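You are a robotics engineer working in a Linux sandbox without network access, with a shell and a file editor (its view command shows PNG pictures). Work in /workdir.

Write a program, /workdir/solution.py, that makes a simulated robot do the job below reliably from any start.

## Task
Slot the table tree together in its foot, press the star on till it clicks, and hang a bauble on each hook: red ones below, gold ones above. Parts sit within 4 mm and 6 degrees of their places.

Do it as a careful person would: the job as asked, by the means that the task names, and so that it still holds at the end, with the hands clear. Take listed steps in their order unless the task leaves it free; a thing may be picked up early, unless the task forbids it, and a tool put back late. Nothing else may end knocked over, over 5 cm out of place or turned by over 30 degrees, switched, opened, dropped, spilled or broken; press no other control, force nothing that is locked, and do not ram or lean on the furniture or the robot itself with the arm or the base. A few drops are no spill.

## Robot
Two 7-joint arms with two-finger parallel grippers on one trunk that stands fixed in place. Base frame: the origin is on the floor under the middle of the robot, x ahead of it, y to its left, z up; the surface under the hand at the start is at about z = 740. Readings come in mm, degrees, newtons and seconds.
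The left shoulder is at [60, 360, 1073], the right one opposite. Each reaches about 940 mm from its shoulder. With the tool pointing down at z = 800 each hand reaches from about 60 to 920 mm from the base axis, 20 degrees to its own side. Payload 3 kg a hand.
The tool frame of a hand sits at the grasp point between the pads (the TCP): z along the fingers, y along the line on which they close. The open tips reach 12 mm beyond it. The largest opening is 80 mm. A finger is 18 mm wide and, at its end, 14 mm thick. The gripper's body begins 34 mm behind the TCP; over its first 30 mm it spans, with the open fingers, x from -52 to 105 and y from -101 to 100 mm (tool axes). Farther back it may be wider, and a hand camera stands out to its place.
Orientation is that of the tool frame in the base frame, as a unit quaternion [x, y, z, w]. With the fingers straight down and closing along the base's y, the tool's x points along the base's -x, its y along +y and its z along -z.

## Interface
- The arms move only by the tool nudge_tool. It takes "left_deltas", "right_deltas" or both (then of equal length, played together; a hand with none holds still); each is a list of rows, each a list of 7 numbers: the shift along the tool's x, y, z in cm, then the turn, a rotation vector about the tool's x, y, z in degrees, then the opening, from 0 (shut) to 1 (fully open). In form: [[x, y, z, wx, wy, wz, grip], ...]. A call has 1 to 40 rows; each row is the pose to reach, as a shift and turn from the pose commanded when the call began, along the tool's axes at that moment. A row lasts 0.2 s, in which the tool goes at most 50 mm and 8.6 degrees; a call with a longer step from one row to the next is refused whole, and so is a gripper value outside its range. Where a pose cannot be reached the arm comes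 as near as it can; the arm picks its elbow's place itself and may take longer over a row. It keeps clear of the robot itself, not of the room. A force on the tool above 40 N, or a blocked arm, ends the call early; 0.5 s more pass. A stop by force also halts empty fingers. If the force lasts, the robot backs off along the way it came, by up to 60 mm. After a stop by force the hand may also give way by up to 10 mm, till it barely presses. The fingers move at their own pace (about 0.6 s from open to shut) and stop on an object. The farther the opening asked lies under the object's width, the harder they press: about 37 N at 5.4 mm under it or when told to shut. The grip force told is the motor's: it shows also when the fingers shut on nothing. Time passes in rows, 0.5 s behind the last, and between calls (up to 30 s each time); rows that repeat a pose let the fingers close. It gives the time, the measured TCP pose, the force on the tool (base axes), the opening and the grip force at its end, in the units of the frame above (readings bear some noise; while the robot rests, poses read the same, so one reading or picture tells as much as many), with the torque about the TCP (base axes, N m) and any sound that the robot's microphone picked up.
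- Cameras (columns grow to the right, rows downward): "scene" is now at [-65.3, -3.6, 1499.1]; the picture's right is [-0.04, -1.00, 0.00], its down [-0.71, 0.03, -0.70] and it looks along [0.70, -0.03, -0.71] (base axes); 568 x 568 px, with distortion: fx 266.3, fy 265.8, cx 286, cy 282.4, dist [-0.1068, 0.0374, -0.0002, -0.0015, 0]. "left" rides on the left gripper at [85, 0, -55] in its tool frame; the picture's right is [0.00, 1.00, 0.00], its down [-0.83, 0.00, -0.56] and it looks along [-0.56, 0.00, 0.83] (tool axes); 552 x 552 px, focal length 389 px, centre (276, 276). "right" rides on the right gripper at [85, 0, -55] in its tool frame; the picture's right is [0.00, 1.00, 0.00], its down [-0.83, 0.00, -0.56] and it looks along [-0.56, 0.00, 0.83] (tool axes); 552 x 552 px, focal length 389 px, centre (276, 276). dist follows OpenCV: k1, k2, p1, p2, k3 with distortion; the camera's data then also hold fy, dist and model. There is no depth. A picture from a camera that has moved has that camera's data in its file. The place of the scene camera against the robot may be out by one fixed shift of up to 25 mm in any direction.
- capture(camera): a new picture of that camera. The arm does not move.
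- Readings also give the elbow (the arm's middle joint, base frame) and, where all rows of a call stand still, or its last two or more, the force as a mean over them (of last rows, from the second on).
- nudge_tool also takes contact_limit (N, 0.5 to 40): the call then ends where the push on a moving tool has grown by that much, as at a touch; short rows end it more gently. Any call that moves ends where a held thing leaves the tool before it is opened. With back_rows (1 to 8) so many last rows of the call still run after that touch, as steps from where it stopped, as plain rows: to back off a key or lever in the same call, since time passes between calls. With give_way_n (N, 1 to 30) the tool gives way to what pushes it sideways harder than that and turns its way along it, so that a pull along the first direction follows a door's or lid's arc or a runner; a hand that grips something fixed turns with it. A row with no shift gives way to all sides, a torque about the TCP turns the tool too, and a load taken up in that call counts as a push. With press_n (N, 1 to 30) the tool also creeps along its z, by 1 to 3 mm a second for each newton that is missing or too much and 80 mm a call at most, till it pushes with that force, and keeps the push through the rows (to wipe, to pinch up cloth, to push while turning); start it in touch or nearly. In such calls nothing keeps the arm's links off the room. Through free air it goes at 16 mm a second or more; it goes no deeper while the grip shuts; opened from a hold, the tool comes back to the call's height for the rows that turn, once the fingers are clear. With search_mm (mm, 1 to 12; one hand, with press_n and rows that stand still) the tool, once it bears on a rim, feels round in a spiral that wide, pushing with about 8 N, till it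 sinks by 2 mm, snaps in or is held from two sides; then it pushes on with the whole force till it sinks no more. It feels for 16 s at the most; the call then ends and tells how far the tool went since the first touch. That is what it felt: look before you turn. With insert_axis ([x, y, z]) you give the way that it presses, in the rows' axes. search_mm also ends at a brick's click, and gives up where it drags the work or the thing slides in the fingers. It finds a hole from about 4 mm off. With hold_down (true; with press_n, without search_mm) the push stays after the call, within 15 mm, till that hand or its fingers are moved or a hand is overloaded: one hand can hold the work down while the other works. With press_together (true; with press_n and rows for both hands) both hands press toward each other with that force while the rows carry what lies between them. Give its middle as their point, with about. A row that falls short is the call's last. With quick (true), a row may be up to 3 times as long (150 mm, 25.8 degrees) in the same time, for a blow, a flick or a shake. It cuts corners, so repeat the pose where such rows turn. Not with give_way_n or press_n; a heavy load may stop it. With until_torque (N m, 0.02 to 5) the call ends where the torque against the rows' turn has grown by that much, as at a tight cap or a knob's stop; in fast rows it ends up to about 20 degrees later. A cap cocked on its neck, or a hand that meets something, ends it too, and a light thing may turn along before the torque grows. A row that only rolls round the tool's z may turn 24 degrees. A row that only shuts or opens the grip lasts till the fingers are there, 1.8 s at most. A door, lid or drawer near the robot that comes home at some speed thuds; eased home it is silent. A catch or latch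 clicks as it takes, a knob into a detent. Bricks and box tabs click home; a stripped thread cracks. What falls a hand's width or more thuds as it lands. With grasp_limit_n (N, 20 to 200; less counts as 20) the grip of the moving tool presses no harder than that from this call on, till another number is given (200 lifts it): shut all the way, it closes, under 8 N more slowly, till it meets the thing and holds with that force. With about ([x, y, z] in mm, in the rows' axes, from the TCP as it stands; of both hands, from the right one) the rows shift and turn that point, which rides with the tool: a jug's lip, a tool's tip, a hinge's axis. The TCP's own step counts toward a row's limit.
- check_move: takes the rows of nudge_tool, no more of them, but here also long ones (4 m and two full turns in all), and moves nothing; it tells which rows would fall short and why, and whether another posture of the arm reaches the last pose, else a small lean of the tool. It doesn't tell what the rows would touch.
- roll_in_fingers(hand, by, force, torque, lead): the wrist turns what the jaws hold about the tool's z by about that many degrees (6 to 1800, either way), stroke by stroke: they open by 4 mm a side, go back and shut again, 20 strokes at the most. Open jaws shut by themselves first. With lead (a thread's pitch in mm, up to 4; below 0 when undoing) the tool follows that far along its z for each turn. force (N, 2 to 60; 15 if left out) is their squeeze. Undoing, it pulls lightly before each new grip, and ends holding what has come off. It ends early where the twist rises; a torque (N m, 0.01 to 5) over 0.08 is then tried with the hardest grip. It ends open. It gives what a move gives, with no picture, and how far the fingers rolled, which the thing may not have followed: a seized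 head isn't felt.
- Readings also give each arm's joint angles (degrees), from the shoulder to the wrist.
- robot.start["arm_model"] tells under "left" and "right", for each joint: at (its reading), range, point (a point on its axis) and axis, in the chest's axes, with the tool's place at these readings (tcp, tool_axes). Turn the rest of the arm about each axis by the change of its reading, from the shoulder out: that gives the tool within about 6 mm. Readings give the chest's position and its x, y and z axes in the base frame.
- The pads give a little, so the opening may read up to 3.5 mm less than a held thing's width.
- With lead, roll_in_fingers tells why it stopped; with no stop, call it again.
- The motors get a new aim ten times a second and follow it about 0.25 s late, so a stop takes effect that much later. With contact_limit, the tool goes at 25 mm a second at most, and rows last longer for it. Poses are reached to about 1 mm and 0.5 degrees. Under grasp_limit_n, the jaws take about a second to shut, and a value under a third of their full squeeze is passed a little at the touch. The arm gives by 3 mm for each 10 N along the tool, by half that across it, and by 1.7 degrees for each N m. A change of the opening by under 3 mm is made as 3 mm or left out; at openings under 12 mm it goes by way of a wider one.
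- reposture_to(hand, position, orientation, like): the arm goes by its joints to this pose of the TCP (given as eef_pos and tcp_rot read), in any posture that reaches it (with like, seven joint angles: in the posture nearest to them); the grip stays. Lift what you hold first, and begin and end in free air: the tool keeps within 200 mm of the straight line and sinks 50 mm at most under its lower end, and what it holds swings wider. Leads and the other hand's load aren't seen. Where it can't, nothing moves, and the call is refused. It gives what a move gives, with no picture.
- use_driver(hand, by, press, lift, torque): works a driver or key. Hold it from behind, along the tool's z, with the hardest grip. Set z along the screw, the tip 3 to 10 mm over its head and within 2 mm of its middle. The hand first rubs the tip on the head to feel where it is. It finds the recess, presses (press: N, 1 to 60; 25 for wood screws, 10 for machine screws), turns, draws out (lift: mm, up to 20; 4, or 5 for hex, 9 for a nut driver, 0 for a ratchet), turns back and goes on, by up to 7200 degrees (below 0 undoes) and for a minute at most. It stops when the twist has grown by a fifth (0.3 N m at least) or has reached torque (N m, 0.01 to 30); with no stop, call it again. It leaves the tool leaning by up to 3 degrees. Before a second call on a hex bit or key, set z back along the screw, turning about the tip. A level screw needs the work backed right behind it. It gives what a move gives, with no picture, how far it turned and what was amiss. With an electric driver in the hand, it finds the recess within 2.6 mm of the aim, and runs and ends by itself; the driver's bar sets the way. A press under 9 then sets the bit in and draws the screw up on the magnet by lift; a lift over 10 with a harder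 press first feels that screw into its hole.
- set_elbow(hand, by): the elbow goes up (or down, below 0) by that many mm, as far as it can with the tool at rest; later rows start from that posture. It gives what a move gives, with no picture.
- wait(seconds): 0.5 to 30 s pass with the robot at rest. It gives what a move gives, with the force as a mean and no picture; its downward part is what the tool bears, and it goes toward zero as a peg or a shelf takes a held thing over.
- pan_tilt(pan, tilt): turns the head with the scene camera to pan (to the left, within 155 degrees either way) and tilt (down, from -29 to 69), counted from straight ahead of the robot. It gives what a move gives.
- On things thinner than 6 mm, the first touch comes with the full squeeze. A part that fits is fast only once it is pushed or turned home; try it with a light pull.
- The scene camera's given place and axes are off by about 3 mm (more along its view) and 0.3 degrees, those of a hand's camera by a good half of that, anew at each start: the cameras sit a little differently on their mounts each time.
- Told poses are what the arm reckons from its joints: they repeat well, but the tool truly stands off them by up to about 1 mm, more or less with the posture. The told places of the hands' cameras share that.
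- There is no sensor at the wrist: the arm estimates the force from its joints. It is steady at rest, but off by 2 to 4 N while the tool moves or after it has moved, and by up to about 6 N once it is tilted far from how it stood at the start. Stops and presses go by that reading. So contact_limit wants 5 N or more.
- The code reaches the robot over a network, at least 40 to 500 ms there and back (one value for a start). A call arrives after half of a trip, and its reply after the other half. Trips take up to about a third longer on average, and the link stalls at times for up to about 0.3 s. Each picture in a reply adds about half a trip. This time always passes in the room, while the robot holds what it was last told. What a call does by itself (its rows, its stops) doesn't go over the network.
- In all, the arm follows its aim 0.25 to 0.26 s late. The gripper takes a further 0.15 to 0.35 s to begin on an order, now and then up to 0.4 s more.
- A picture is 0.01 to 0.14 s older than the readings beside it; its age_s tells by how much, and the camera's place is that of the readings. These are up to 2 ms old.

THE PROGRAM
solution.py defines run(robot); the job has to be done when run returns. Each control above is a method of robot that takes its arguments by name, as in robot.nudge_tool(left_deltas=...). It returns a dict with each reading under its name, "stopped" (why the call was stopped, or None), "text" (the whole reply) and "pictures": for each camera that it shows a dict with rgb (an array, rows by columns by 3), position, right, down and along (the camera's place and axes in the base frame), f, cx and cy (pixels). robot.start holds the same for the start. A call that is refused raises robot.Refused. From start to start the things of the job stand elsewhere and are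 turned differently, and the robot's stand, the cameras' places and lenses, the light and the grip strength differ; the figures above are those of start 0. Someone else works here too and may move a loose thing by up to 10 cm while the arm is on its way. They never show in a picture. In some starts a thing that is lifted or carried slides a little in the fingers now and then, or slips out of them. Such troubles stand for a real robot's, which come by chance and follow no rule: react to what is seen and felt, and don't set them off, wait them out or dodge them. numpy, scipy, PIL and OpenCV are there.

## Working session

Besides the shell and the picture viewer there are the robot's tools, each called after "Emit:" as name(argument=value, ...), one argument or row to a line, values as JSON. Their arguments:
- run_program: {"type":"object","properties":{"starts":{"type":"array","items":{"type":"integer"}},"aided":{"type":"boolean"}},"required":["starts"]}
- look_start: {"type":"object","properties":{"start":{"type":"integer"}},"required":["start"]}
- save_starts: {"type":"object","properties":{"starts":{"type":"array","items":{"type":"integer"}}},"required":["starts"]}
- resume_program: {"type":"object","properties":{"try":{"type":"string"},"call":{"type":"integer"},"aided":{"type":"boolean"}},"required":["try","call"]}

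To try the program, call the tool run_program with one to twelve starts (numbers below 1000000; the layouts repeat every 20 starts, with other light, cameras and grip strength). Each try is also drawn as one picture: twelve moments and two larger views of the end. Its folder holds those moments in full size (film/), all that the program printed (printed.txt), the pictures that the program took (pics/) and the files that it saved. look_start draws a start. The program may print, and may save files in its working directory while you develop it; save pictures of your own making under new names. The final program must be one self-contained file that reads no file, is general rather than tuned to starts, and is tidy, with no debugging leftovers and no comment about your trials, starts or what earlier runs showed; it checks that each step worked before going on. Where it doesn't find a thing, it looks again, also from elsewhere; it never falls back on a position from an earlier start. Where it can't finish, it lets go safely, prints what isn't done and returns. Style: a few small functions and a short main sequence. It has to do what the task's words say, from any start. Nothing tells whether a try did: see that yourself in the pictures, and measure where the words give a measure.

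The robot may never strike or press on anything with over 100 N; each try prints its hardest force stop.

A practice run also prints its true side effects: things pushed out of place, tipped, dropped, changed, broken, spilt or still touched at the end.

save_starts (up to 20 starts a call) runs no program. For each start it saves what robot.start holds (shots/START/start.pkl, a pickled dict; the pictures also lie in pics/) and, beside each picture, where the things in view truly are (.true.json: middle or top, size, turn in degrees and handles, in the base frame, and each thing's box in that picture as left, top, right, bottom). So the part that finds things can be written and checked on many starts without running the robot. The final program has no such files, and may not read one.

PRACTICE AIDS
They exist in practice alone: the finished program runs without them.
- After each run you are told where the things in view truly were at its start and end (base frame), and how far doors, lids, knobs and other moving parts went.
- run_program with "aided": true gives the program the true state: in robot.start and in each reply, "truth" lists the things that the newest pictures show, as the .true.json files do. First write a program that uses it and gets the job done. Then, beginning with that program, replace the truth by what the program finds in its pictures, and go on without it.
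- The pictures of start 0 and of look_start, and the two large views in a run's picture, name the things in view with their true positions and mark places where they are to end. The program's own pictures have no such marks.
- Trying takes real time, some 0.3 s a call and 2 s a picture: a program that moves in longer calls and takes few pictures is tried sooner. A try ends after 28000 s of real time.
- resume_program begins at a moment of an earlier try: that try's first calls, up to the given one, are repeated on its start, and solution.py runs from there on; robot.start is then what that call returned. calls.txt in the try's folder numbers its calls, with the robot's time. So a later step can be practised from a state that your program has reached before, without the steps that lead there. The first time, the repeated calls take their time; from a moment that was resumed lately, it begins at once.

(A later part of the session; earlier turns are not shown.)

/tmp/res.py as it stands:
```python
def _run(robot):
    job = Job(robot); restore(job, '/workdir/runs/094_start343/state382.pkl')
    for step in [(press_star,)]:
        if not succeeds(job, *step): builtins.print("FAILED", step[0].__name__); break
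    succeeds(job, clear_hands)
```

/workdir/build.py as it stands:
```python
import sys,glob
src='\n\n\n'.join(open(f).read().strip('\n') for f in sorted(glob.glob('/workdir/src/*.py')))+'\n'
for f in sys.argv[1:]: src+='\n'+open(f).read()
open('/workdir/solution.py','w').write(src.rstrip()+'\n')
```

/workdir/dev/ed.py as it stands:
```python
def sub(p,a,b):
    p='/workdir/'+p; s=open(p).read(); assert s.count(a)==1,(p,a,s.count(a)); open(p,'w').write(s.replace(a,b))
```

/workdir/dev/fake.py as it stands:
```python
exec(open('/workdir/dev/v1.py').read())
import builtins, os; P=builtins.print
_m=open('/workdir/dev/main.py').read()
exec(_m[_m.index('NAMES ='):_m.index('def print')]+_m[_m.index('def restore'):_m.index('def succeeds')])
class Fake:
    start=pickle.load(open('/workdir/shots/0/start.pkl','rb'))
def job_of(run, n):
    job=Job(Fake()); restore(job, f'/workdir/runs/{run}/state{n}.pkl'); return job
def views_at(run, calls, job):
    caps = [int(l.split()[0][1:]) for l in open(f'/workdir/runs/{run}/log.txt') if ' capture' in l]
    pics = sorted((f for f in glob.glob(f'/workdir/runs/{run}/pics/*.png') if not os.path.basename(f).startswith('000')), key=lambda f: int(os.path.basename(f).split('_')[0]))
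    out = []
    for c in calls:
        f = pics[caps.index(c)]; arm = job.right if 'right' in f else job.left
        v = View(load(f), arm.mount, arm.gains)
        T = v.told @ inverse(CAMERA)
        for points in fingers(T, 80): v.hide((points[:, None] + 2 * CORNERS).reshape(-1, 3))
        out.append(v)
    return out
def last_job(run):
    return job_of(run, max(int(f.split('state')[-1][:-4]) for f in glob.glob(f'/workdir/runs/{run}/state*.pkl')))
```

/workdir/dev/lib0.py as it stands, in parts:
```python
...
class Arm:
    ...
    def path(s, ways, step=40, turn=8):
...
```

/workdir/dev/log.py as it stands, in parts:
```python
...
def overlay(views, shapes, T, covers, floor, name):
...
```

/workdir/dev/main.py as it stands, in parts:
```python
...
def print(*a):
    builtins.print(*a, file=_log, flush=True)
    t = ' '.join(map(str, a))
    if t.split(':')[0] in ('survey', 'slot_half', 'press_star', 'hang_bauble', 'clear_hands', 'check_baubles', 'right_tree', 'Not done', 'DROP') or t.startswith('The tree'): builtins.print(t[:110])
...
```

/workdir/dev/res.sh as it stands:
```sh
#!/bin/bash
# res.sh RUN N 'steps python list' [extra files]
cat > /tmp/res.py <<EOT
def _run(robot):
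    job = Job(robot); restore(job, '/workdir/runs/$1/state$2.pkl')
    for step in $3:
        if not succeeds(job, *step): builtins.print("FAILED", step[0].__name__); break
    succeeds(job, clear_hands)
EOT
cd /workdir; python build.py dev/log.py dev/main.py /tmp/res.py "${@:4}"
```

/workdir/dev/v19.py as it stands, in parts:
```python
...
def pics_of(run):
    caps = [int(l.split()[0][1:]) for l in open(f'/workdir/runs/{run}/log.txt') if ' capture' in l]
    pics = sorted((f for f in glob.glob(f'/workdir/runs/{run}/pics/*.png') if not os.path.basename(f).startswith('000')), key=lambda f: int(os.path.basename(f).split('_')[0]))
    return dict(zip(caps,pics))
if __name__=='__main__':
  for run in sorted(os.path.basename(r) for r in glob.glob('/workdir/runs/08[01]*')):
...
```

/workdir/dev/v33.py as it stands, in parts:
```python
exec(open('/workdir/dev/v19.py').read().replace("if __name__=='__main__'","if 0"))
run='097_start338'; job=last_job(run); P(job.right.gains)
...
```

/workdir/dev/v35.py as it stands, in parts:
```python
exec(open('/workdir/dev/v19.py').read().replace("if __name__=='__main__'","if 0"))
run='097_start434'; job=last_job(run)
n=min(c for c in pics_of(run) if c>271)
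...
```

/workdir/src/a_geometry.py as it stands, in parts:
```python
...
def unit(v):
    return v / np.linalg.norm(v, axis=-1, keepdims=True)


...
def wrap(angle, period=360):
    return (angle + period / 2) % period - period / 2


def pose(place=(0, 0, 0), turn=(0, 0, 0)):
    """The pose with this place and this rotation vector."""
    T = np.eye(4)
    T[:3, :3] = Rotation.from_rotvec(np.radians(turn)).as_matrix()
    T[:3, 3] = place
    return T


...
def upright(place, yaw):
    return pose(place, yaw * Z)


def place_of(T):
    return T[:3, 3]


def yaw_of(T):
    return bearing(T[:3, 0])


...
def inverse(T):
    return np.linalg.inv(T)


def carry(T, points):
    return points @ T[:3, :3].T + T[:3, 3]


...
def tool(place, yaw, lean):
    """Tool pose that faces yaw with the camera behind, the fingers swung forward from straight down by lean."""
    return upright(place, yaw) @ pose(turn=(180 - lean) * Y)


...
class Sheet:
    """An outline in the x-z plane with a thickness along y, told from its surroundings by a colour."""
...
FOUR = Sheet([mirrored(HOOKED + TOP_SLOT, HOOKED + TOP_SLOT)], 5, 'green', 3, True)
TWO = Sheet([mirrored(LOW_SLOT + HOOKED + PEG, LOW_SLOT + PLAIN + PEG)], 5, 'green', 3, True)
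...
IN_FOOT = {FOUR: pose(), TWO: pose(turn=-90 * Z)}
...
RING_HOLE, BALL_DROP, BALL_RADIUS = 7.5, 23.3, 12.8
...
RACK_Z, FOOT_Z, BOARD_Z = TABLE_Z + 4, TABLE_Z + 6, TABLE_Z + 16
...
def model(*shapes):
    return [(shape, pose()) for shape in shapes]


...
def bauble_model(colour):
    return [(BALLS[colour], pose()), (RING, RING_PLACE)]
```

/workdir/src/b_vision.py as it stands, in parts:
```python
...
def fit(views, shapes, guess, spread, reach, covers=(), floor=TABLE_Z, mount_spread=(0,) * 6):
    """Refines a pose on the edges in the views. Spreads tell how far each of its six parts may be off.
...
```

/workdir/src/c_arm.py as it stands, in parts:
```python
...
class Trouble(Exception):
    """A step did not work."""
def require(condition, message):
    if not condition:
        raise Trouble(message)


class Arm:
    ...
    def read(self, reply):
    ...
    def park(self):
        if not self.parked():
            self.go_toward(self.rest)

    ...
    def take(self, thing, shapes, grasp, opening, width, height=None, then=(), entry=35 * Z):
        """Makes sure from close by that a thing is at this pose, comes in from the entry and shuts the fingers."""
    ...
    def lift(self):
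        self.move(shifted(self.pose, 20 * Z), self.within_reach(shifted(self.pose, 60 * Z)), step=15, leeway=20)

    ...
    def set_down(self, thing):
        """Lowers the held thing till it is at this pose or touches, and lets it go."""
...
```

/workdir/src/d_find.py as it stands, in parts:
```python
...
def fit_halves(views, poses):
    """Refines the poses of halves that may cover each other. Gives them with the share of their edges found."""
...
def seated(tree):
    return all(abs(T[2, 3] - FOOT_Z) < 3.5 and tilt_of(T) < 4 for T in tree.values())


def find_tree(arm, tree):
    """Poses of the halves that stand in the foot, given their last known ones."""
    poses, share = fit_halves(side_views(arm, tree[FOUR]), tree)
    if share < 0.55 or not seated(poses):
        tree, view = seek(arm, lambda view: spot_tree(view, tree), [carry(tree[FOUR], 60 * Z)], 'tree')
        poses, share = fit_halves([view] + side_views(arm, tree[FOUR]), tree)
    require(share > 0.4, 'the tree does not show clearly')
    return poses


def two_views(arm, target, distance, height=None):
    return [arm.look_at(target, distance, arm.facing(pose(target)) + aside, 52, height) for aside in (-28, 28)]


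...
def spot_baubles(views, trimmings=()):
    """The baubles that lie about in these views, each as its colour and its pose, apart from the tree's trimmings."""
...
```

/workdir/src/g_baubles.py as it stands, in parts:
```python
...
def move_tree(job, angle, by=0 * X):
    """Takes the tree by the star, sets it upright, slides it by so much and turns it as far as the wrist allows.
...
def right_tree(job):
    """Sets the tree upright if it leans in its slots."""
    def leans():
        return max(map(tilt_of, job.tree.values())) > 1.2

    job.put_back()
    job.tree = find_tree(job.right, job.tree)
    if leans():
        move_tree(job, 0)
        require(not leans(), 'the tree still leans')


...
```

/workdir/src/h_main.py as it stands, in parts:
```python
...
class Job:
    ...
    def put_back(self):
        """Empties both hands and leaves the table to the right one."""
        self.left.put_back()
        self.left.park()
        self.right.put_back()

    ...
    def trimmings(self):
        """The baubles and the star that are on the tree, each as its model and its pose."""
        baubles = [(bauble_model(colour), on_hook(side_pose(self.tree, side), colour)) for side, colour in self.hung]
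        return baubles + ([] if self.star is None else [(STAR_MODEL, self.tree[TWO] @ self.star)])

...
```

Emit:
run_program(
  starts=[338,415,335,369,200,201,206,213,216,217],
  aided=true,
)

```text
start 338: the program ran to its end; ended at 809 s after 551 calls; force stops 0; side effects: none; picture: runs/098_start338/film.png
truly, at the start (base frame, mm): tree foot middle [677.0, 27.0, 750.0], turned -146.0 degrees; four-hook tree half middle [910.0, 83.0, 844.0], turned -115.0 degrees; two-hook tree half middle [846.0, 136.0, 850.0], turned -115.0 degrees; hanging bauble middle [516.0, -99.0, 776.0], turned -145.0 degrees; hanging bauble middle [502.0, -182.0, 776.0], turned -145.0 degrees; hanging bauble middle [467.0, -133.0, 776.0], turned -145.0 degrees; hanging bauble middle [551.0, -147.0, 776.0], turned -145.0 degrees; hanging bauble middle [418.0, -168.0, 776.0], turned -145.0 degrees; hanging bauble middle [453.0, -217.0, 776.0], turned -145.0 degrees; tree star middle [537.0, -231.0, 785.0], turned 125.0 degrees; bauble board middle [502.0, -182.0, 751.0], turned -145.0 degrees
truly, at the end (base frame, mm): tree foot middle [677.0, 28.0, 750.0], turned -143.0 degrees; four-hook tree half middle [677.0, 27.0, 846.0], turned -143.0 degrees; two-hook tree half middle [671.0, 36.0, 852.0], turned 126.0 degrees; hanging bauble middle [617.0, -19.0, 795.0], turned -143.0 degrees; hanging bauble middle [633.0, 88.0, 795.0], turned 126.0 degrees; hanging bauble middle [641.0, 76.0, 855.0], turned 126.0 degrees; hanging bauble middle [627.0, -11.0, 855.0], turned -141.0 degrees; hanging bauble middle [738.0, 74.0, 795.0], turned 39.0 degrees; hanging bauble middle [726.0, 64.0, 855.0], turned 37.0 degrees; tree star middle [677.0, 27.0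, 975.0], turned 84.0 degrees; bauble board middle [501.0, -181.0, 751.0], turned -145.0 degrees
The tree is done.

start 415: the program ran to its end; ended at 731 s after 528 calls; force stops 0; side effects: none; picture: runs/098_start415/film.png
truly, at the start (base frame, mm): tree foot middle [741.0, 5.0, 750.0], turned -133.0 degrees; four-hook tree half middle [865.0, 196.0, 844.0], turned -105.0 degrees; two-hook tree half middle [793.0, 238.0, 850.0], turned -105.0 degrees; hanging bauble middle [565.0, -89.0, 776.0], turned -172.0 degrees; hanging bauble middle [514.0, -157.0, 776.0], turned -172.0 degrees; hanging bauble middle [506.0, -98.0, 776.0], turned -172.0 degrees; hanging bauble middle [574.0, -148.0, 776.0], turned -172.0 degrees; hanging bauble middle [446.0, -107.0, 776.0], turned -172.0 degrees; hanging bauble middle [455.0, -166.0, 776.0], turned -172.0 degrees; tree star middle [523.0, -217.0, 785.0], turned 98.0 degrees; bauble board middle [514.0, -157.0, 751.0], turned -172.0 degrees; tree board middle [831.0, 222.0, 748.0], turned -105.0 degrees
truly, at the end (base frame, mm): tree foot middle [738.0, 9.0, 750.0], turned -127.0 degrees; four-hook tree half middle [738.0, 9.0, 846.0], turned -127.0 degrees; two-hook tree half middle [730.0, 15.0, 852.0], turned 142.0 degrees; hanging bauble middle [693.0, -53.0, 796.0], turned -128.0 degrees; hanging bauble middle [679.0, 54.0, 795.0], turned 142.0 degrees; hanging bauble middle [688.0, 48.0, 855.0], turned 142.0 degrees; hanging bauble middle [702.0, -41.0, 855.0], turned -126.0 degrees; hanging bauble middle [783.0, 69.0, 795.0], turned 53.0 degrees; hanging bauble middle [775.0, 58.0, 855.0], turned 53.0 degrees; tree star middle [738.0, 9.0, 975.0], turned 83.0 degrees;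 bauble board middle [514.0, -157.0, 751.0], turned -172.0 degrees
The tree is done.

start 335: the program ran to its end; ended at 1027 s after 596 calls; force stops 0; side effects: none; picture: runs/098_start335/film.png
truly, at the start (base frame, mm): tree foot middle [741.0, 5.0, 750.0], turned -133.0 degrees; four-hook tree half middle [865.0, 196.0, 844.0], turned -105.0 degrees; two-hook tree half middle [793.0, 238.0, 850.0], turned -105.0 degrees; hanging bauble middle [565.0, -89.0, 776.0], turned -172.0 degrees; hanging bauble middle [514.0, -157.0, 776.0], turned -172.0 degrees; hanging bauble middle [506.0, -98.0, 776.0], turned -172.0 degrees; hanging bauble middle [574.0, -148.0, 776.0], turned -172.0 degrees; hanging bauble middle [446.0, -107.0, 776.0], turned -172.0 degrees; hanging bauble middle [455.0, -166.0, 776.0], turned -172.0 degrees; tree star middle [523.0, -217.0, 785.0], turned 98.0 degrees; bauble board middle [514.0, -157.0, 751.0], turned -172.0 degrees
truly, at the end (base frame, mm): tree foot middle [743.0, 3.0, 750.0], turned -127.0 degrees; four-hook tree half middle [743.0, 2.0, 846.0], turned -127.0 degrees; two-hook tree half middle [735.0, 9.0, 852.0], turned 143.0 degrees; hanging bauble middle [697.0, -60.0, 795.0], turned -126.0 degrees; hanging bauble middle [683.0, 48.0, 795.0], turned 143.0 degrees; hanging bauble middle [695.0, 39.0, 855.0], turned 143.0 degrees; hanging bauble middle [707.0, -48.0, 855.0], turned -127.0 degrees; hanging bauble middle [789.0, 64.0, 795.0], turned 53.0 degrees; hanging bauble middle [780.0, 52.0, 855.0], turned 53.0 degrees; tree star middle [744.0, 2.0, 975.0], turned 84.0 degrees; bauble board middle [514.0, -157.0, 751.0], turned -172.0 degrees
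right_tree: the tree still leans
right_tree: the tree still leans
The tree is done.

start 369: the program ran to its end; ended at 939 s after 522 calls; force stops 0; side effects: none; picture: runs/098_start369/film.png
truly, at the start (base frame, mm): tree foot middle [733.0, 24.0, 750.0], turned -152.0 degrees; four-hook tree half middle [926.0, 101.0, 844.0], turned -127.0 degrees; two-hook tree half middle [875.0, 166.0, 850.0], turned -127.0 degrees; hanging bauble middle [506.0, -48.0, 776.0], turned -141.0 degrees; hanging bauble middle [497.0, -133.0, 776.0], turned -141.0 degrees; hanging bauble middle [459.0, -86.0, 776.0], turned -141.0 degrees; hanging bauble middle [544.0, -95.0, 776.0], turned -141.0 degrees; hanging bauble middle [412.0, -123.0, 776.0], turned -141.0 degrees; hanging bauble middle [450.0, -170.0, 776.0], turned -141.0 degrees; tree star middle [534.0, -180.0, 785.0], turned 129.0 degrees; bauble board middle [497.0, -133.0, 751.0], turned -141.0 degrees
truly, at the end (base frame, mm): tree foot middle [733.0, 22.0, 750.0], turned -160.0 degrees; four-hook tree half middle [733.0, 22.0, 846.0], turned -159.0 degrees; two-hook tree half middle [729.0, 32.0, 852.0], turned 110.0 degrees; hanging bauble middle [662.0, -5.0, 795.0], turned -160.0 degrees; hanging bauble middle [708.0, 93.0, 795.0], turned 110.0 degrees; hanging bauble middle [712.0, 80.0, 855.0], turned 110.0 degrees; hanging bauble middle [675.0, 0.0, 855.0], turned -159.0 degrees; hanging bauble middle [803.0, 48.0, 795.0], turned 21.0 degrees; hanging bauble middle [793.0, 44.0, 855.0], turned 21.0 degrees; tree star middle [733.0, 22.0, 975.0], turned 70.0 degrees; bauble board middle [497.0, -133.0, 751.0], turned -141.0 degrees
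The tree is done.

start 200: the program ran to its end; ended at 808 s after 535 calls; force stops 0; side effects: none; picture: runs/098_start200/film.png
truly, at the start (base frame, mm): tree foot middle [730.0, -47.0, 750.0], turned -164.0 degrees; four-hook tree half middle [837.0, 201.0, 844.0], turned -131.0 degrees; two-hook tree half middle [791.0, 270.0, 850.0], turned -131.0 degrees; hanging bauble middle [489.0, -111.0, 776.0], turned -122.0 degrees; hanging bauble middle [508.0, -194.0, 776.0], turned -122.0 degrees; hanging bauble middle [457.0, -162.0, 776.0], turned -122.0 degrees; hanging bauble middle [540.0, -143.0, 776.0], turned -122.0 degrees; hanging bauble middle [426.0, -213.0, 776.0], turned -122.0 degrees; hanging bauble middle [477.0, -245.0, 776.0], turned -122.0 degrees; tree star middle [559.0, -226.0, 785.0], turned 148.0 degrees; bauble board middle [508.0, -194.0, 751.0], turned -122.0 degrees; tree board middle [818.0, 240.0, 748.0], turned -131.0 degrees
truly, at the end (base frame, mm): tree foot middle [720.0, -32.0, 750.0], turned -164.0 degrees; four-hook tree half middle [719.0, -32.0, 846.0], turned -163.0 degrees; two-hook tree half middle [717.0, -21.0, 852.0], turned 105.0 degrees; hanging bauble middle [646.0, -54.0, 795.0], turned -163.0 degrees; hanging bauble middle [699.0, 42.0, 795.0], turned 105.0 degrees; hanging bauble middle [703.0, 29.0, 855.0], turned 105.0 degrees; hanging bauble middle [661.0, -49.0, 855.0], turned -164.0 degrees; hanging bauble middle [794.0, -9.0, 795.0], turned 17.0 degrees; hanging bauble middle [780.0, -14.0, 855.0], turned 17.0 degrees; tree star middle [720.0, -31.0, 975.0], turned 75.0 degrees; bauble board middle [509.0, -195.0, 751.0], turned -122.0 degrees
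The tree is done.

start 201: the program ran to its end; ended at 968 s after 632 calls; force stops 0; side effects: none; picture: runs/098_start201/film.png
truly, at the start (base frame, mm): tree foot middle [702.0, 13.0, 750.0], turned -148.0 degrees; four-hook tree half middle [923.0, 104.0, 844.0], turned -153.0 degrees; two-hook tree half middle [905.0, 185.0, 850.0], turned -153.0 degrees; hanging bauble middle [460.0, -58.0, 776.0], turned -99.0 degrees; hanging bauble middle [510.0, -126.0, 776.0], turned -99.0 degrees; hanging bauble middle [451.0, -117.0, 776.0], turned -99.0 degrees; hanging bauble middle [520.0, -67.0, 776.0], turned -99.0 degrees; hanging bauble middle [442.0, -176.0, 776.0], turned -99.0 degrees; hanging bauble middle [501.0, -185.0, 776.0], turned -99.0 degrees; tree star middle [570.0, -135.0, 785.0], turned 171.0 degrees; bauble board middle [510.0, -126.0, 751.0], turned -99.0 degrees
truly, at the end (base frame, mm): tree foot middle [705.0, 11.0, 750.0], turned -144.0 degrees; four-hook tree half middle [705.0, 11.0, 846.0], turned -144.0 degrees; two-hook tree half middle [698.0, 20.0, 852.0], turned 125.0 degrees; hanging bauble middle [661.0, 72.0, 795.0], turned 125.0 degrees; hanging bauble middle [644.0, -32.0, 796.0], turned 36.0 degrees; hanging bauble middle [754.0, 46.0, 855.0], turned 36.0 degrees; hanging bauble middle [655.0, -26.0, 855.0], turned -144.0 degrees; hanging bauble middle [766.0, 55.0, 795.0], turned 36.0 degrees; hanging bauble middle [670.0, 60.0, 855.0], turned 125.0 degrees; tree star middle [705.0, 11.0, 975.0], turned 83.0 degrees; bauble board middle [511.0, -127.0, 751.0], turned -99.0 degrees
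slot_half: the half jams
hang_bauble: stopped in row 7 (right hand): the held thing left the tool; the commanded pose is now the measur
The tree is done.

start 206: the program ran to its end; ended at 753 s after 509 calls; force stops 0; side effects: none; picture: runs/098_start206/film.png
truly, at the start (base frame, mm): tree foot middle [709.0, -24.0, 750.0], turned -155.0 degrees; four-hook tree half middle [835.0, 122.0, 844.0], turned -165.0 degrees; two-hook tree half middle [835.0, 205.0, 850.0], turned -165.0 degrees; hanging bauble middle [515.0, -54.0, 776.0], turned -120.0 degrees; hanging bauble middle [538.0, -136.0, 776.0], turned -120.0 degrees; hanging bauble middle [486.0, -107.0, 776.0], turned -120.0 degrees; hanging bauble middle [567.0, -84.0, 776.0], turned -120.0 degrees; hanging bauble middle [456.0, -159.0, 776.0], turned -120.0 degrees; hanging bauble middle [508.0, -188.0, 776.0], turned -120.0 degrees; tree star middle [590.0, -166.0, 785.0], turned 150.0 degrees; bauble board middle [538.0, -136.0, 751.0], turned -120.0 degrees; tree board middle [840.0, 165.0, 748.0], turned -165.0 degrees
truly, at the end (base frame, mm): tree foot middle [707.0, -23.0, 750.0], turned -148.0 degrees; four-hook tree half middle [707.0, -23.0, 846.0], turned -147.0 degrees; two-hook tree half middle [701.0, -14.0, 852.0], turned 121.0 degrees; hanging bauble middle [644.0, -64.0, 795.0], turned -147.0 degrees; hanging bauble middle [668.0, 41.0, 795.0], turned 122.0 degrees; hanging bauble middle [675.0, 28.0, 855.0], turned 121.0 degrees; hanging bauble middle [655.0, -57.0, 855.0], turned -148.0 degrees; hanging bauble middle [770.0, 17.0, 795.0], turned 34.0 degrees; hanging bauble middle [759.0, 10.0, 855.0], turned 33.0 degrees; tree star middle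 [707.0, -23.0, 975.0], turned 82.0 degrees; bauble board middle [538.0, -136.0, 751.0], turned -120.0 degrees
The tree is done.

start 213: the program ran to its end; ended at 803 s after 517 calls; force stops 0; side effects: none; picture: runs/098_start213/film.png
truly, at the start (base frame, mm): tree foot middle [679.0, -4.0, 750.0], turned -113.0 degrees; four-hook tree half middle [840.0, 127.0, 844.0], turned -161.0 degrees; two-hook tree half middle [834.0, 210.0, 850.0], turned -161.0 degrees; hanging bauble middle [484.0, -48.0, 776.0], turned -115.0 degrees; hanging bauble middle [512.0, -127.0, 776.0], turned -115.0 degrees; hanging bauble middle [458.0, -102.0, 776.0], turned -115.0 degrees; hanging bauble middle [538.0, -73.0, 776.0], turned -115.0 degrees; hanging bauble middle [432.0, -156.0, 776.0], turned -115.0 degrees; hanging bauble middle [487.0, -182.0, 776.0], turned -115.0 degrees; tree star middle [567.0, -153.0, 785.0], turned 155.0 degrees; bauble board middle [512.0, -127.0, 751.0], turned -115.0 degrees; tree board middle [842.0, 170.0, 748.0], turned -161.0 degrees
truly, at the end (base frame, mm): tree foot middle [673.0, -5.0, 750.0], turned -114.0 degrees; four-hook tree half middle [673.0, -5.0, 846.0], turned -114.0 degrees; two-hook tree half middle [663.0, 0.0, 852.0], turned 155.0 degrees; hanging bauble middle [642.0, -76.0, 795.0], turned -115.0 degrees; hanging bauble middle [604.0, 27.0, 795.0], turned 155.0 degrees; hanging bauble middle [617.0, 21.0, 855.0], turned 155.0 degrees; hanging bauble middle [648.0, -62.0, 855.0], turned -113.0 degrees; hanging bauble middle [704.0, 66.0, 795.0], turned 66.0 degrees; hanging bauble middle [698.0, 53.0, 855.0], turned 66.0 degrees; tree star middle [673.0, -5.0, 975.0], turned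 78.0 degrees; bauble board middle [512.0, -128.0, 751.0], turned -115.0 degrees
The tree is done.

start 216: the program ran to its end; ended at 779 s after 553 calls; force stops 0; side effects: none; picture: runs/098_start216/film.png
truly, at the start (base frame, mm): tree foot middle [673.0, 7.0, 750.0], turned -137.0 degrees; four-hook tree half middle [903.0, 86.0, 844.0], turned -115.0 degrees; two-hook tree half middle [840.0, 140.0, 850.0], turned -115.0 degrees; hanging bauble middle [584.0, -61.0, 776.0], turned -149.0 degrees; hanging bauble middle [563.0, -143.0, 776.0], turned -149.0 degrees; hanging bauble middle [532.0, -92.0, 776.0], turned -149.0 degrees; hanging bauble middle [615.0, -113.0, 776.0], turned -149.0 degrees; hanging bauble middle [481.0, -123.0, 776.0], turned -149.0 degrees; hanging bauble middle [512.0, -174.0, 776.0], turned -149.0 degrees; tree star middle [594.0, -195.0, 785.0], turned 121.0 degrees; bauble board middle [563.0, -143.0, 751.0], turned -149.0 degrees
truly, at the end (base frame, mm): tree foot middle [674.0, 8.0, 750.0], turned -141.0 degrees; four-hook tree half middle [674.0, 7.0, 846.0], turned -141.0 degrees; two-hook tree half middle [667.0, 16.0, 852.0], turned 129.0 degrees; hanging bauble middle [616.0, -39.0, 795.0], turned -141.0 degrees; hanging bauble middle [626.0, 67.0, 795.0], turned 129.0 degrees; hanging bauble middle [636.0, 55.0, 855.0], turned 129.0 degrees; hanging bauble middle [626.0, -31.0, 855.0], turned -141.0 degrees; hanging bauble middle [732.0, 54.0, 795.0], turned 39.0 degrees; hanging bauble middle [722.0, 47.0, 855.0], turned 39.0 degrees; tree star middle [674.0, 7.0, 975.0], turned 77.0 degrees; bauble board middle [563.0, -143.0, 751.0], turned -149.0 degrees
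The tree is done.

start 217: the program ran to its end; ended at 730 s after 520 calls; force stops 0; side effects: none; picture: runs/098_start217/film.png
truly, at the start (base frame, mm): tree foot middle [719.0, -28.0, 750.0], turned -116.0 degrees; four-hook tree half middle [836.0, 115.0, 844.0], turned -135.0 degrees; two-hook tree half middle [794.0, 187.0, 850.0], turned -135.0 degrees; hanging bauble middle [564.0, -138.0, 776.0], turned -149.0 degrees; hanging bauble middle [544.0, -221.0, 776.0], turned -149.0 degrees; hanging bauble middle [513.0, -169.0, 776.0], turned -149.0 degrees; hanging bauble middle [595.0, -190.0, 776.0], turned -149.0 degrees; hanging bauble middle [461.0, -200.0, 776.0], turned -149.0 degrees; hanging bauble middle [492.0, -252.0, 776.0], turned -149.0 degrees; tree star middle [575.0, -272.0, 785.0], turned 121.0 degrees; bauble board middle [544.0, -221.0, 751.0], turned -149.0 degrees
truly, at the end (base frame, mm): tree foot middle [721.0, -28.0, 750.0], turned -138.0 degrees; four-hook tree half middle [720.0, -28.0, 846.0], turned -138.0 degrees; two-hook tree half middle [713.0, -20.0, 852.0], turned 131.0 degrees; hanging bauble middle [665.0, -79.0, 795.0], turned -137.0 degrees; hanging bauble middle [671.0, 27.0, 795.0], turned 131.0 degrees; hanging bauble middle [681.0, 17.0, 855.0], turned 131.0 degrees; hanging bauble middle [675.0, -70.0, 855.0], turned -138.0 degrees; hanging bauble middle [776.0, 23.0, 795.0], turned 42.0 degrees; hanging bauble middle [766.0, 13.0, 855.0], turned 42.0 degrees; tree star middle [720.0, -28.0, 975.0], turned 54.0 degrees; bauble board middle [544.0, -220.0, 751.0], turned -149.0 degrees
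The tree is done.
```

```bash
cd /workdir && sed -n '/== right_tree/,$p' runs/098_start335/log.txt | grep "fit_halves\|GRIP\|leans" | cut -c1-150; grep -B14 -A3 "the half jams" runs/098_start201/log.txt | sed 's/ q=\[[^]]*\]//' | cut -c1-190;  sed -n '/the half jams/,/== /p' runs/098_start201/log.txt | grep "slip\|fit_h\|sight\|contact" | sed 's/ q=\[[^]]*\]//' | cut -c1-150
```

```text
  fit_halves 0.79 four [740.7  -0.7 747.3] yaw -127.3 tilt [ 1.  -0.8] two [742.7   3.2 746.2] yaw 142.9 tilt [-0.1  0. ]
  #524 GRIP right w=8.0 t=902.3 p=[741.8, 3.1, 983.7]
  fit_halves 0.75 four [740.6  -1.9 747.1] yaw -128.5 tilt [ 0.9 -0.9] two [743.    2.1 746.3] yaw 142.9 tilt [-0.1  0.1]
right_tree: the tree still leans
  fit_halves 0.74 four [740.2  -1.9 746.9] yaw -128.5 tilt [ 0.9 -1. ] two [742.6   2.1 745.4] yaw 142.8 tilt [ 0. -0.]
  #558 GRIP right w=8.0 t=960.8 p=[742.4, 2.0, 983.4]
  fit_halves 0.73 four [740.7  -2.  747.2] yaw -128.4 tilt [ 0.9 -0.9] two [743.1   1.7 745.4] yaw 142.6 tilt [0.1 0. ]
right_tree: the tree still leans
  fit_halves 0.80 four [743.2   1.2 746. ] yaw -127.1 tilt [ 0.3 -0. ] two [743.2   1.7 745.2] yaw 142.6 tilt [0.1 0. ]
  #126 t=184.7 r 13  p=[468.6, -132.8, 1130.4] F=[-0.4, 0.4, 1.6] w=80.0 
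  #127 capture {'camera': 'right'}
  #129 t=188.4 r 12  p=[369.5, -310.7, 1050.4] F=[-0.8, -0.4, -0.5] w=80.0 
  fit10 note_slip green n=1 share=0.95 [566.6  89.5 969.8] yaw 150.3 tilt [  0.  -15.1]
  slip left [0. 0. 0.] [-0.   0.2  0. ]
  #130 capture {'camera': 'left'}
  fit_halves 0.98 four [702.5  12.8 747.2] yaw -147.7 tilt [-0.2 -0.2]
  #132 t=193.8 l 13  p=[694.0, 28.9, 1151.4] F=[0.9, -2.0, -1.1] w=4.9 
  #133 t=195.7 l 6 {'contact_limit': 15} p=[693.8, 29.0, 1128.1] F=[-0.3, -3.0, -0.4] w=4.9 
  #134 t=200.2 l 19 {'contact_limit': 7} p=[694.7, 28.6, 1103.5] F=[-0.8, -2.9, -2.4] w=4.9 
  #135 t=204.1 l 16 {'contact_limit': 15} p=[693.8, 28.4, 1028.2] F=[1.3, -2.0, -0.1] w=4.9 
  #136 t=208.4 l 18 {'contact_limit': 7} p=[694.1, 28.6, 1003.0] F=[-0.9, -1.8, 0.2] w=4.9 
  #137 t=211.5 l 13 {'contact_limit': 15} p=[694.5, 29.4, 958.0] F=[0.7, -2.6, -0.8] w=4.9 stopped in row 12 (left hand): the force on the tool changed by as much as was asked; the commanded
  #138 t=215.8 l 18  p=[693.7, 29.0, 1132.0] F=[0.5, -2.8, -1.1] w=4.9 
slot_half: the half jams
  #141 t=222.1 l 18  p=[369.7, 429.3, 1051.3] F=[0.0, -0.6, -0.2] w=4.9 
  #143 t=226.4 l 17  p=[490.2, 19.6, 1080.8] F=[-1.3, -0.5, -0.2] w=4.9 
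  #144 elbow left 227.3 [52, 0, -13, 117, 0, 63, 18] None
  fit11 note_slip green n=1 share=0.96 [566.3  92.6 970.1] yaw 150.3 tilt [ -0.2 -15.4]
  slip left [2.6 0.  5. ] [0.  0.5 0. ]
  fit_halves 0.96 four [701.9  12.7 747.3] yaw -148.1 tilt [-0.1 -0.1]
  #159 t=255.8 l 6 {'contact_limit': 15} p=[694.1, 29.2, 1134.1] F=[1.3, -1.4, -0.6] w=4.9 
  #160 t=260.0 l 18 {'contact_limit': 7} p=[692.7, 28.0, 1107.7] F=[0.1, -3.6, -0.6] w=4.9 
  #161 t=263.9 l 16 {'contact_limit': 15} p=[692.7, 29.3, 1034.8] F=[1.1, -2.3, -0.6] w=4.9 
  #162 t=268.4 l 19 {'contact_limit': 7} p=[693.8, 28.8, 1008.6] F=[-0.8, -2.6, -0.8] w=4.9 
  #163 t=271.6 l 13 {'contact_limit': 15} p=[693.7, 29.3, 949.3] F=[0.6, -2.4, -1.3] w=4.9 
  #164 t=276.1 l 19 {'contact_limit': 7} p=[693.6, 28.5, 926.1] F=[1.0, -0.3, 4.3] w=4.9 
  fit_halves 0.94 four [703.2  12.5 747.5] yaw -147.7 tilt [0.1 0.1] two [702.4  11.6 747.2] yaw 121.8 tilt [0.3 0.1]
```

```bash
cd /workdir && cat > dev/v36.py <<'E'
import glob,re,numpy as np,sys
np.set_printoptions(precision=1,suppress=True)
for pat in sys.argv[1:]:
  out=[]
  for f in sorted(glob.glob(f'/workdir/runs/{pat}*/log.txt')):
    D=[];on=0
    for l in open(f):
        on|='== press_star' in l
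        if on and 'fit_halves' in l:
            t=[np.array(m[1].split(),float) for m in re.finditer(r'(?:four|two) \[(.*?)\] yaw ([-\d.]+)',l)]
            D.append(np.hypot(*(t[0]-t[1])[:2]))
    if D: out.append(f"{f.split('/')[-2][-3:]}:{np.median(D):.1f}/{max(D):.1f}")
  print(pat,*out)
E
python dev/v36.py 084 086 094 097 098; grep "fit_halves\|capture" runs/098_start335/log.txt | tail -42 | grep -B2 fit_halves | cut -c1-140 | head -16
```

```text
084 120:0.4/1.1 121:0.3/0.7 122:0.4/0.6 123:0.5/0.9 124:0.4/1.1 125:0.4/0.9
086 125:0.2/0.5 126:0.3/0.8 128:0.8/1.1 129:0.5/0.9 130:0.7/1.4 132:0.5/0.9 140:0.6/1.0
094 131:0.5/0.8 307:0.7/1.3 342:0.3/0.4 343:1.3/1.5 378:0.5/0.6 412:0.5/1.0 418:0.4/0.7
097 304:0.6/0.9 312:0.4/0.7 324:0.2/1.0 338:0.3/0.9 395:0.2/1.3 403:0.3/1.0 424:0.6/1.2 434:0.4/0.9
098 200:0.4/0.6 201:0.4/0.6 206:0.5/1.0 213:0.3/0.6 216:0.3/0.5 217:1.0/1.4 335:0.8/4.7 338:0.6/0.8 369:0.4/0.6 415:0.2/0.9
  #427 capture {'camera': 'right'}
  fit_halves 0.82 four [743.3   2.1 745.7] yaw -126.2 tilt [ 0.3 -0. ] two [742.3   2.9 745.7] yaw 142.8 tilt [-0.  0.]
--
  #461 capture {'camera': 'right'}
  #464 capture {'camera': 'right'}
  fit_halves 0.80 four [742.7   2.2 746. ] yaw -126.3 tilt [ 0.3 -0. ] two [742.4   3.2 746. ] yaw 142.9 tilt [-0.1  0. ]
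  #467 capture {'camera': 'right'}
  #470 capture {'camera': 'right'}
  fit_halves 0.83 four [742.8   2.3 746. ] yaw -126.2 tilt [0.3 0. ] two [742.2   3.1 746. ] yaw 142.9 tilt [ 0. -0.]
--
  #508 capture {'camera': 'right'}
  #511 capture {'camera': 'right'}
  fit_halves 0.76 four [743.    2.2 746.3] yaw -126.3 tilt [0.4 0. ] two [742.4   3.1 746. ] yaw 142.8 tilt [-0.1  0. ]
  #514 capture {'camera': 'right'}
  #517 capture {'camera': 'right'}
  fit_halves 0.79 four [740.7  -0.7 747.3] yaw -127.3 tilt [ 1.  -0.8] two [742.7   3.2 746.2] yaw 142.9 tilt [-0.1  0. ]
```

```bash
cd /workdir && nproc && cat > dev/v37.py <<'E'
exec(open('/workdir/dev/v19.py').read().replace("if __name__=='__main__'","if 0"))
from multiprocessing import Pool
print=lambda *a:None
cv2.setNumThreads(1)
TH=[0.12]
def edges(self, eye):
    side = np.full(len(self.points), np.sign(eye[1]))
    points = self.points + np.outer(side * self.half, Y)
    facing = np.abs(unit(eye - points)[:, 1]) > TH[0]
    return points[facing], self.along[facing], self.outward[facing]
Sheet.edges=edges
def work(run):
    job=last_job(run); caps=[]; on=0; res=[]; rng=np.random.default_rng(1)
    for l in open(f'/workdir/runs/{run}/log.txt'):
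        on|='== press_star' in l
        if ' capture' in l: caps.append(int(l.split()[0][1:]))
        if on and 'fit_halves' in l:
            t=[(np.array(m[1].split(),float),float(m[2])) for m in re.finditer(r'(?:four|two) \[(.*?)\] yaw ([-\d.]+)',l)]
            B=upright(t[1][0]+rng.normal(size=3)*(1.2,1.2,0.3),t[1][1]+90+rng.normal()*1.5); vs=views_at(run,caps[-2:],job); row=[]
            for th in (0.12,0.2,0.28):
                TH[0]=th; p,s=fit_halves(vs,{FOUR:B,TWO:B@IN_FOOT[TWO]}); row.append(np.hypot(*(carry(p[FOUR],70*Z)-carry(p[TWO],70*Z))[:2]))
            res.append(row)
    return np.array(res)
runs=sorted(os.path.basename(r) for r in glob.glob('/workdir/runs/098*'))+['097_start304','097_start403','097_start424','097_start312','097_start434','094_start307']
with Pool(4) as p:
    for r,a in zip(runs,p.map(work,runs)): P(r,np.median(a,0),a.max(0))
E
time python dev/v37.py
```

```text
2
098_start200 [0.4 0.4 0.4] [0.5 0.7 1.7]
098_start201 [0.2 0.2 0.3] [0.3 0.3 0.7]
098_start206 [0.4 0.4 0.4] [0.7 0.7 0.6]
098_start213 [0.3 0.3 0.3] [0.5 0.5 0.5]
098_start216 [0.3 0.3 0.3] [0.4 1.  1. ]
098_start217 [0.7 0.7 0.7] [1.3 1.3 1.3]
098_start335 [0.4 0.5 0.9] [3.3 3.3 3.3]
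098_start338 [0.4 0.4 0.4] [0.5 0.5 0.5]
098_start369 [0.3 0.3 0.4] [0.4 0.4 0.7]
098_start415 [0.2 0.2 0.4] [0.8 0.8 0.8]
097_start304 [0.4 0.4 0.4] [0.6 0.6 0.6]
097_start403 [0.2 0.2 0.3] [1.1 1.1 1.1]
097_start424 [0.4 0.4 0.4] [0.7 0.7 0.7]
097_start312 [0.2 0.2 0.3] [0.5 0.5 0.5]
097_start434 [0.2 0.4 0.7] [0.6 1.3 1.5]
094_start307 [0.5 0.6 0.3] [1.6 1.6 1.6]
real	1m46.886s
user	3m24.771s
sys	0m1.302s
```

```bash
cd /workdir && grep "#50[6-9] \|#51[0-7] " runs/098_start335/log.txt | cut -c1-150; cat > dev/v35.py <<'E'
exec(open('/workdir/dev/v19.py').read().replace("if __name__=='__main__'","if 0"))
run='098_start335'; job=last_job(run)
vs=views_at(run,[511,514,517],job)
four,two=upright((743,2.2,746.3),-126.3)@pose(turn=0.4*X),upright((742.4,3.1,746),142.8)
overlay(vs,model(FOUR),four,[(TWO,two)],FOOT_Z+18,'/tmp/o')
E
python dev/v35.py
```

```text
  #506 t=877.2 r 9  p=[620.8, -125.3, 1019.4] F=[-2.1, 0.0, -0.1] w=80.0 q=[-53, 26, 76, 123, -21, 35, -23] 
  #507 elbow right 878.9 [-31, 11, 53, 124, 8, 33, -43] None
  #508 capture {'camera': 'right'}
  #510 t=882.9 r 11  p=[562.6, 9.1, 1018.6] F=[0.1, -0.1, -0.5] w=80.0 q=[1, 12, 38, 118, -34, 40, 64] 
  #511 capture {'camera': 'right'}
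  #513 t=887.2 r 11  p=[622.1, -125.0, 1019.1] F=[-0.3, 0.0, 0.0] w=80.0 q=[-31, 11, 53, 123, 7, 33, -43] 
  #514 capture {'camera': 'right'}
  #516 t=891.4 r 12  p=[562.6, 9.0, 1020.0] F=[0.3, 0.5, -0.2] w=80.0 q=[1, 12, 38, 118, -33, 41, 63] 
  #517 capture {'camera': 'right'}
```

View /tmp/o.jpg

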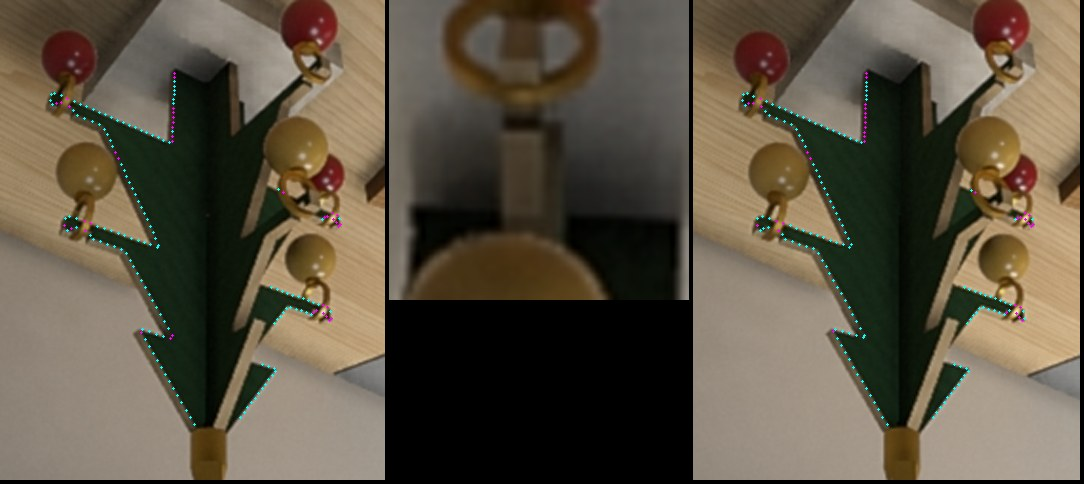

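```bash
cd /workdir && python - <<'E'
exec(open('/workdir/dev/ed.py').read())
sub('src/d_find.py','''def find_tree(arm, tree):''','''def interlock(views, tree):
    """Fits the half that these views show more nearly edge-on once more, close to the axis of the other one."""
    def face_on(half):
        return min(abs((inverse(tree[half]) @ view.pose)[1, 3]) for view in views)

    vague, clear = sorted(tree, key=face_on)
    guess = tree[clear] @ inverse(IN_FOOT[clear]) @ IN_FOOT[vague]
    seen = fit(views, model(vague), guess, (0.3, 0.3, 0.5, 0.2, 0.2, 1), 4, [(clear, tree[clear])], FOOT_Z + 18)[0]
    return {**tree, vague: seen}


def find_tree(arm, tree):''')
sub('src/d_find.py','''    require(share > 0.4, 'the tree does not show clearly')
    return poses''','''    require(share > 0.4, 'the tree does not show clearly')
    return interlock(arm.views, poses) if TWO in poses and seated(poses) else poses''')
sub('src/g_baubles.py','''    """Sets the tree upright if it leans in its slots."""
    def leans():
        return max(map(tilt_of, job.tree.values())) > 1.2

    job.put_back()
    job.tree = find_tree(job.right, job.tree)
    if leans():
        move_tree(job, 0)
        require(not leans(), 'the tree still leans')
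''','''    """Sets the tree upright if it leans in its slots, and turns it back if its foot is far from how it stood."""
    job.put_back()
    job.tree = find_tree(job.right, job.tree)
    for _ in range(3):
        back = wrap(job.foot_yaw - yaw_of(job.tree[FOUR]))
        if max(map(tilt_of, job.tree.values())) < 1.2 and abs(back) < 18:
            return
        move_tree(job, back)
    raise Trouble('the tree does not stand as it should')
''')
E
python - <<'E'
s=open('/workdir/dev/v37.py').read()
a=s.index("            for th in"); b=s.index("            res.append")
s=s[:a]+"""            p,s=fit_halves(vs,{FOUR:B,TWO:B@IN_FOOT[TWO]}); q=interlock(vs,p)
            for w in (p,q): row+=[np.hypot(*(carry(w[FOUR],70*Z)-carry(w[TWO],70*Z))[:2]),max(map(tilt_of,w.values())),abs(wrap(yaw_of(w[FOUR])-yaw_of(w[TWO])-90))]
"""+s[b:]
s=s.replace("Pool(4)","Pool(2)").replace("sorted(os.path.basename(r) for r in glob.glob('/workdir/runs/098*'))+","['098_start335','098_start217','098_start200']+")
open('/workdir/dev/v38.py','w').write(s)
E
python dev/v38.py
```

```text
098_start335 [0.4 0.2 0.4 0.2 0.1 0.4] [3.3 1.3 1.  0.3 0.2 1.2]
098_start217 [0.7 0.2 1.  0.1 0.2 0.8] [1.3 0.2 1.2 0.2 0.2 1.1]
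098_start200 [0.4 0.1 0.9 0.2 0.1 1. ] [0.5 0.3 1.5 0.3 0.3 1.5]
097_start304 [0.4 0.2 0.8 0.2 0.1 0.7] [0.6 0.4 1.4 0.3 0.4 1.3]
097_start403 [0.2 0.1 0.9 0.2 0.1 1. ] [1.1 3.  1.4 0.3 3.  1.4]
097_start424 [0.4 0.1 0.6 0.1 0.1 0.5] [0.7 0.2 0.8 0.3 0.2 0.8]
097_start312 [0.2 0.1 1.2 0.1 0.1 1.2] [0.5 0.2 1.8 0.2 0.2 1.6]
097_start434 [0.2 0.3 1.3 0.3 0.2 1.2] [0.6 0.4 1.8 0.3 0.2 1.7]
094_start307 [0.5 0.2 1.  0.2 0.2 1. ] [1.6 0.6 1.3 0.2 0.3 1.2]
```

```bash
cd /workdir && grep "fit_halves\|^==\|GRIP right w=8" runs/097_start403/log.txt | sed -n '/press_star/,$p' | cut -c1-135 | sed 's/ two.*tilt/ tilt/' | awk '/==/{print; next} /GRIP/{print; next} {print}' | head -40
```

```text
== press_star [] call 134 t 215.7
  fit_halves 0.86 four [755.7   6.5 745.9] yaw -130.8 tilt [0. 0.] tilt [-0.1 -0. ]
  #152 GRIP right w=8.0 t=240.7 p=[496.9, -154.8, 792.5]
== hang_bauble ['far', 'red'] call 171 t 272.2
  fit_halves 0.90 four [755.5   6.6 745.9] yaw -130.8 tilt [0. 0.] tilt [-0.1 -0. ]
  #190 GRIP right w=8.0 t=300.3 p=[755.4, 6.0, 984.9]
  fit_halves 0.83 four [755.7   7.  745.8] yaw 26.2 tilt [ 0. -0.] tilt [0. 0.]
  fit_halves 0.79 four [755.7   6.8 744.9] yaw 26.2 tilt [ 0. -0.] tilt [-0.  0.]
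== hang_bauble ['far', 'gold'] call 231 t 366.7
  fit_halves 0.81 four [756.1   6.7 744.3] yaw 26.2 tilt [-0.  0.] tilt [-0.1 -0. ]
  fit_halves 0.72 four [755.6   6.8 744.8] yaw 26.2 tilt [ 0. -0.] tilt [-0.  0.]
== hang_bauble ['left', 'red'] call 277 t 436.0
  fit_halves 0.73 four [755.4   6.7 745.1] yaw 26.2 tilt [0. 0.] tilt [0. 0.]
  #299 GRIP right w=8.0 t=469.1 p=[755.7, 6.4, 983.0]
  fit_halves 0.76 four [756.3   7.1 746.2] yaw -60.5 tilt [ 0.2 -0. ] tilt [-0.1 -0. ]
  fit_halves 0.75 four [756.2   7.6 745.7] yaw -60.3 tilt [0. 0.] tilt [-0. -0.]
== hang_bauble ['left', 'gold'] call 342 t 535.2
  fit_halves 0.73 four [756.3   7.3 745.9] yaw -60.3 tilt [ 0.1 -0. ] tilt [-0.  -0.1]
  fit_halves 0.67 four [756.1   6.9 744.7] yaw -60.8 tilt [ 0.  -0.1] tilt [ 0. -0.]
== hang_bauble ['near', 'red'] call 390 t 602.9
  fit_halves 0.67 four [756.3   6.9 745. ] yaw -60.5 tilt [ 0.  -0.1] tilt [ 0. -0.]
  #412 GRIP right w=8.0 t=633.8 p=[756.1, 7.0, 982.2]
  fit_halves 0.82 four [754.5   7.2 744.8] yaw -132.9 tilt [ 2.5 -0.1] tilt [-0.1  2.7]
  fit_halves 0.81 four [754.2   7.6 746.3] yaw -132.7 tilt [2.6 0. ] tilt [-0.1  2.9]
== hang_bauble ['near', 'gold'] call 459 t 708.4
  fit_halves 0.82 four [754.4   7.5 745.8] yaw -132.7 tilt [2.6 0. ] tilt [-0.1  2.8]
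  fit_halves 0.77 four [754.7   7.4 745.6] yaw -132.8 tilt [ 2.7 -0. ] tilt [-0.1  3. ]
== right_tree [] call 506 t 773.1
  fit_halves 0.77 four [754.5   7.6 746.4] yaw -132.8 tilt [2.8 0. ] tilt [-0.1  2.9]
  #519 GRIP right w=8.0 t=789.2 p=[746.9, 13.7, 984.6]
  fit_halves 0.79 four [757.4   7.3 746. ] yaw -133.3 tilt [0.1 0.1] tilt [-0.1 -0. ]
== check_baubles [] call 528 t 809.8
== clear_hands [] call 539 t 826.6
```

```bash
cd /workdir && grep "== hang_bauble ..near., .gold" runs/098_start{206,213,216,369}/log.txt; cat > dev/mis.py <<'E'
def misplace(job, x, y):
    job.tree = find_tree(job.right, job.tree)
    (colour, b), = spot_baubles(two_views(job.right, place_of(job.board), 320), job.trimmings())
    (colour, b), = spot_baubles(two_views(job.right, place_of(b), 180), job.trimmings())
    job.loose = []; job.right.park()
    b = b @ pose(turn=180 * round(wrap(-20 - yaw_of(b)) / 180) * Z)
    job.left.take(b, bauble_model(colour), tool(BALL_DROP * Z, 0, 0) @ pose(-6 * Z), 34, 20); job.left.lift()
    job.left.set_down(upright((x, y, 754), -30) @ pose(turn=-25 * Y)); job.left.park()
E
N=$(grep "== hang_bauble ..near., .gold" runs/098_start369/log.txt | sed 's/.*call \([0-9]*\).*/\1/'); dev/res.sh 098_start369 $N '[(misplace,730,230),(hang_bauble,"near","gold"),(right_tree,),(check_baubles,)]' dev/mis.py
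```

```text
runs/098_start206/log.txt:== hang_bauble ['near', 'gold'] call 449 t 674.9
runs/098_start213/log.txt:== hang_bauble ['near', 'gold'] call 448 t 703.4
runs/098_start216/log.txt:== hang_bauble ['near', 'gold'] call 473 t 673.9
runs/098_start369/log.txt:== hang_bauble ['near', 'gold'] call 463 t 841.5
```

Emit:
resume_program(
  try="098_start369",
  call=463,
  aided=true,
)

```text
start 369: the program ran to its end; ended at 1098 s after 124 calls; force stops 0; side effects: none; picture: runs/099_start369/film.png
truly, at the start (base frame, mm): tree foot middle [733.0, 24.0, 750.0], turned -152.0 degrees; four-hook tree half middle [926.0, 101.0, 844.0], turned -127.0 degrees; two-hook tree half middle [875.0, 166.0, 850.0], turned -127.0 degrees; hanging bauble middle [506.0, -48.0, 776.0], turned -141.0 degrees; hanging bauble middle [497.0, -133.0, 776.0], turned -141.0 degrees; hanging bauble middle [459.0, -86.0, 776.0], turned -141.0 degrees; hanging bauble middle [544.0, -95.0, 776.0], turned -141.0 degrees; hanging bauble middle [412.0, -123.0, 776.0], turned -141.0 degrees; hanging bauble middle [450.0, -170.0, 776.0], turned -141.0 degrees; tree star middle [534.0, -180.0, 785.0], turned 129.0 degrees; bauble board middle [497.0, -133.0, 751.0], turned -141.0 degrees
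truly, at the end (base frame, mm): tree foot middle [733.0, 22.0, 750.0], turned -160.0 degrees; four-hook tree half middle [733.0, 22.0, 846.0], turned -159.0 degrees; two-hook tree half middle [729.0, 32.0, 852.0], turned 110.0 degrees; hanging bauble middle [662.0, -5.0, 795.0], turned -160.0 degrees; hanging bauble middle [708.0, 93.0, 795.0], turned 110.0 degrees; hanging bauble middle [712.0, 80.0, 855.0], turned 110.0 degrees; hanging bauble middle [676.0, 1.0, 855.0], turned 21.0 degrees; hanging bauble middle [803.0, 48.0, 795.0], turned 21.0 degrees; hanging bauble middle [793.0, 44.0, 855.0], turned 21.0 degrees; tree star middle [733.0, 22.0, 975.0], turned 70.0 degrees; bauble board middle [497.0, -133.0, 751.0], turned -141.0 degrees
```

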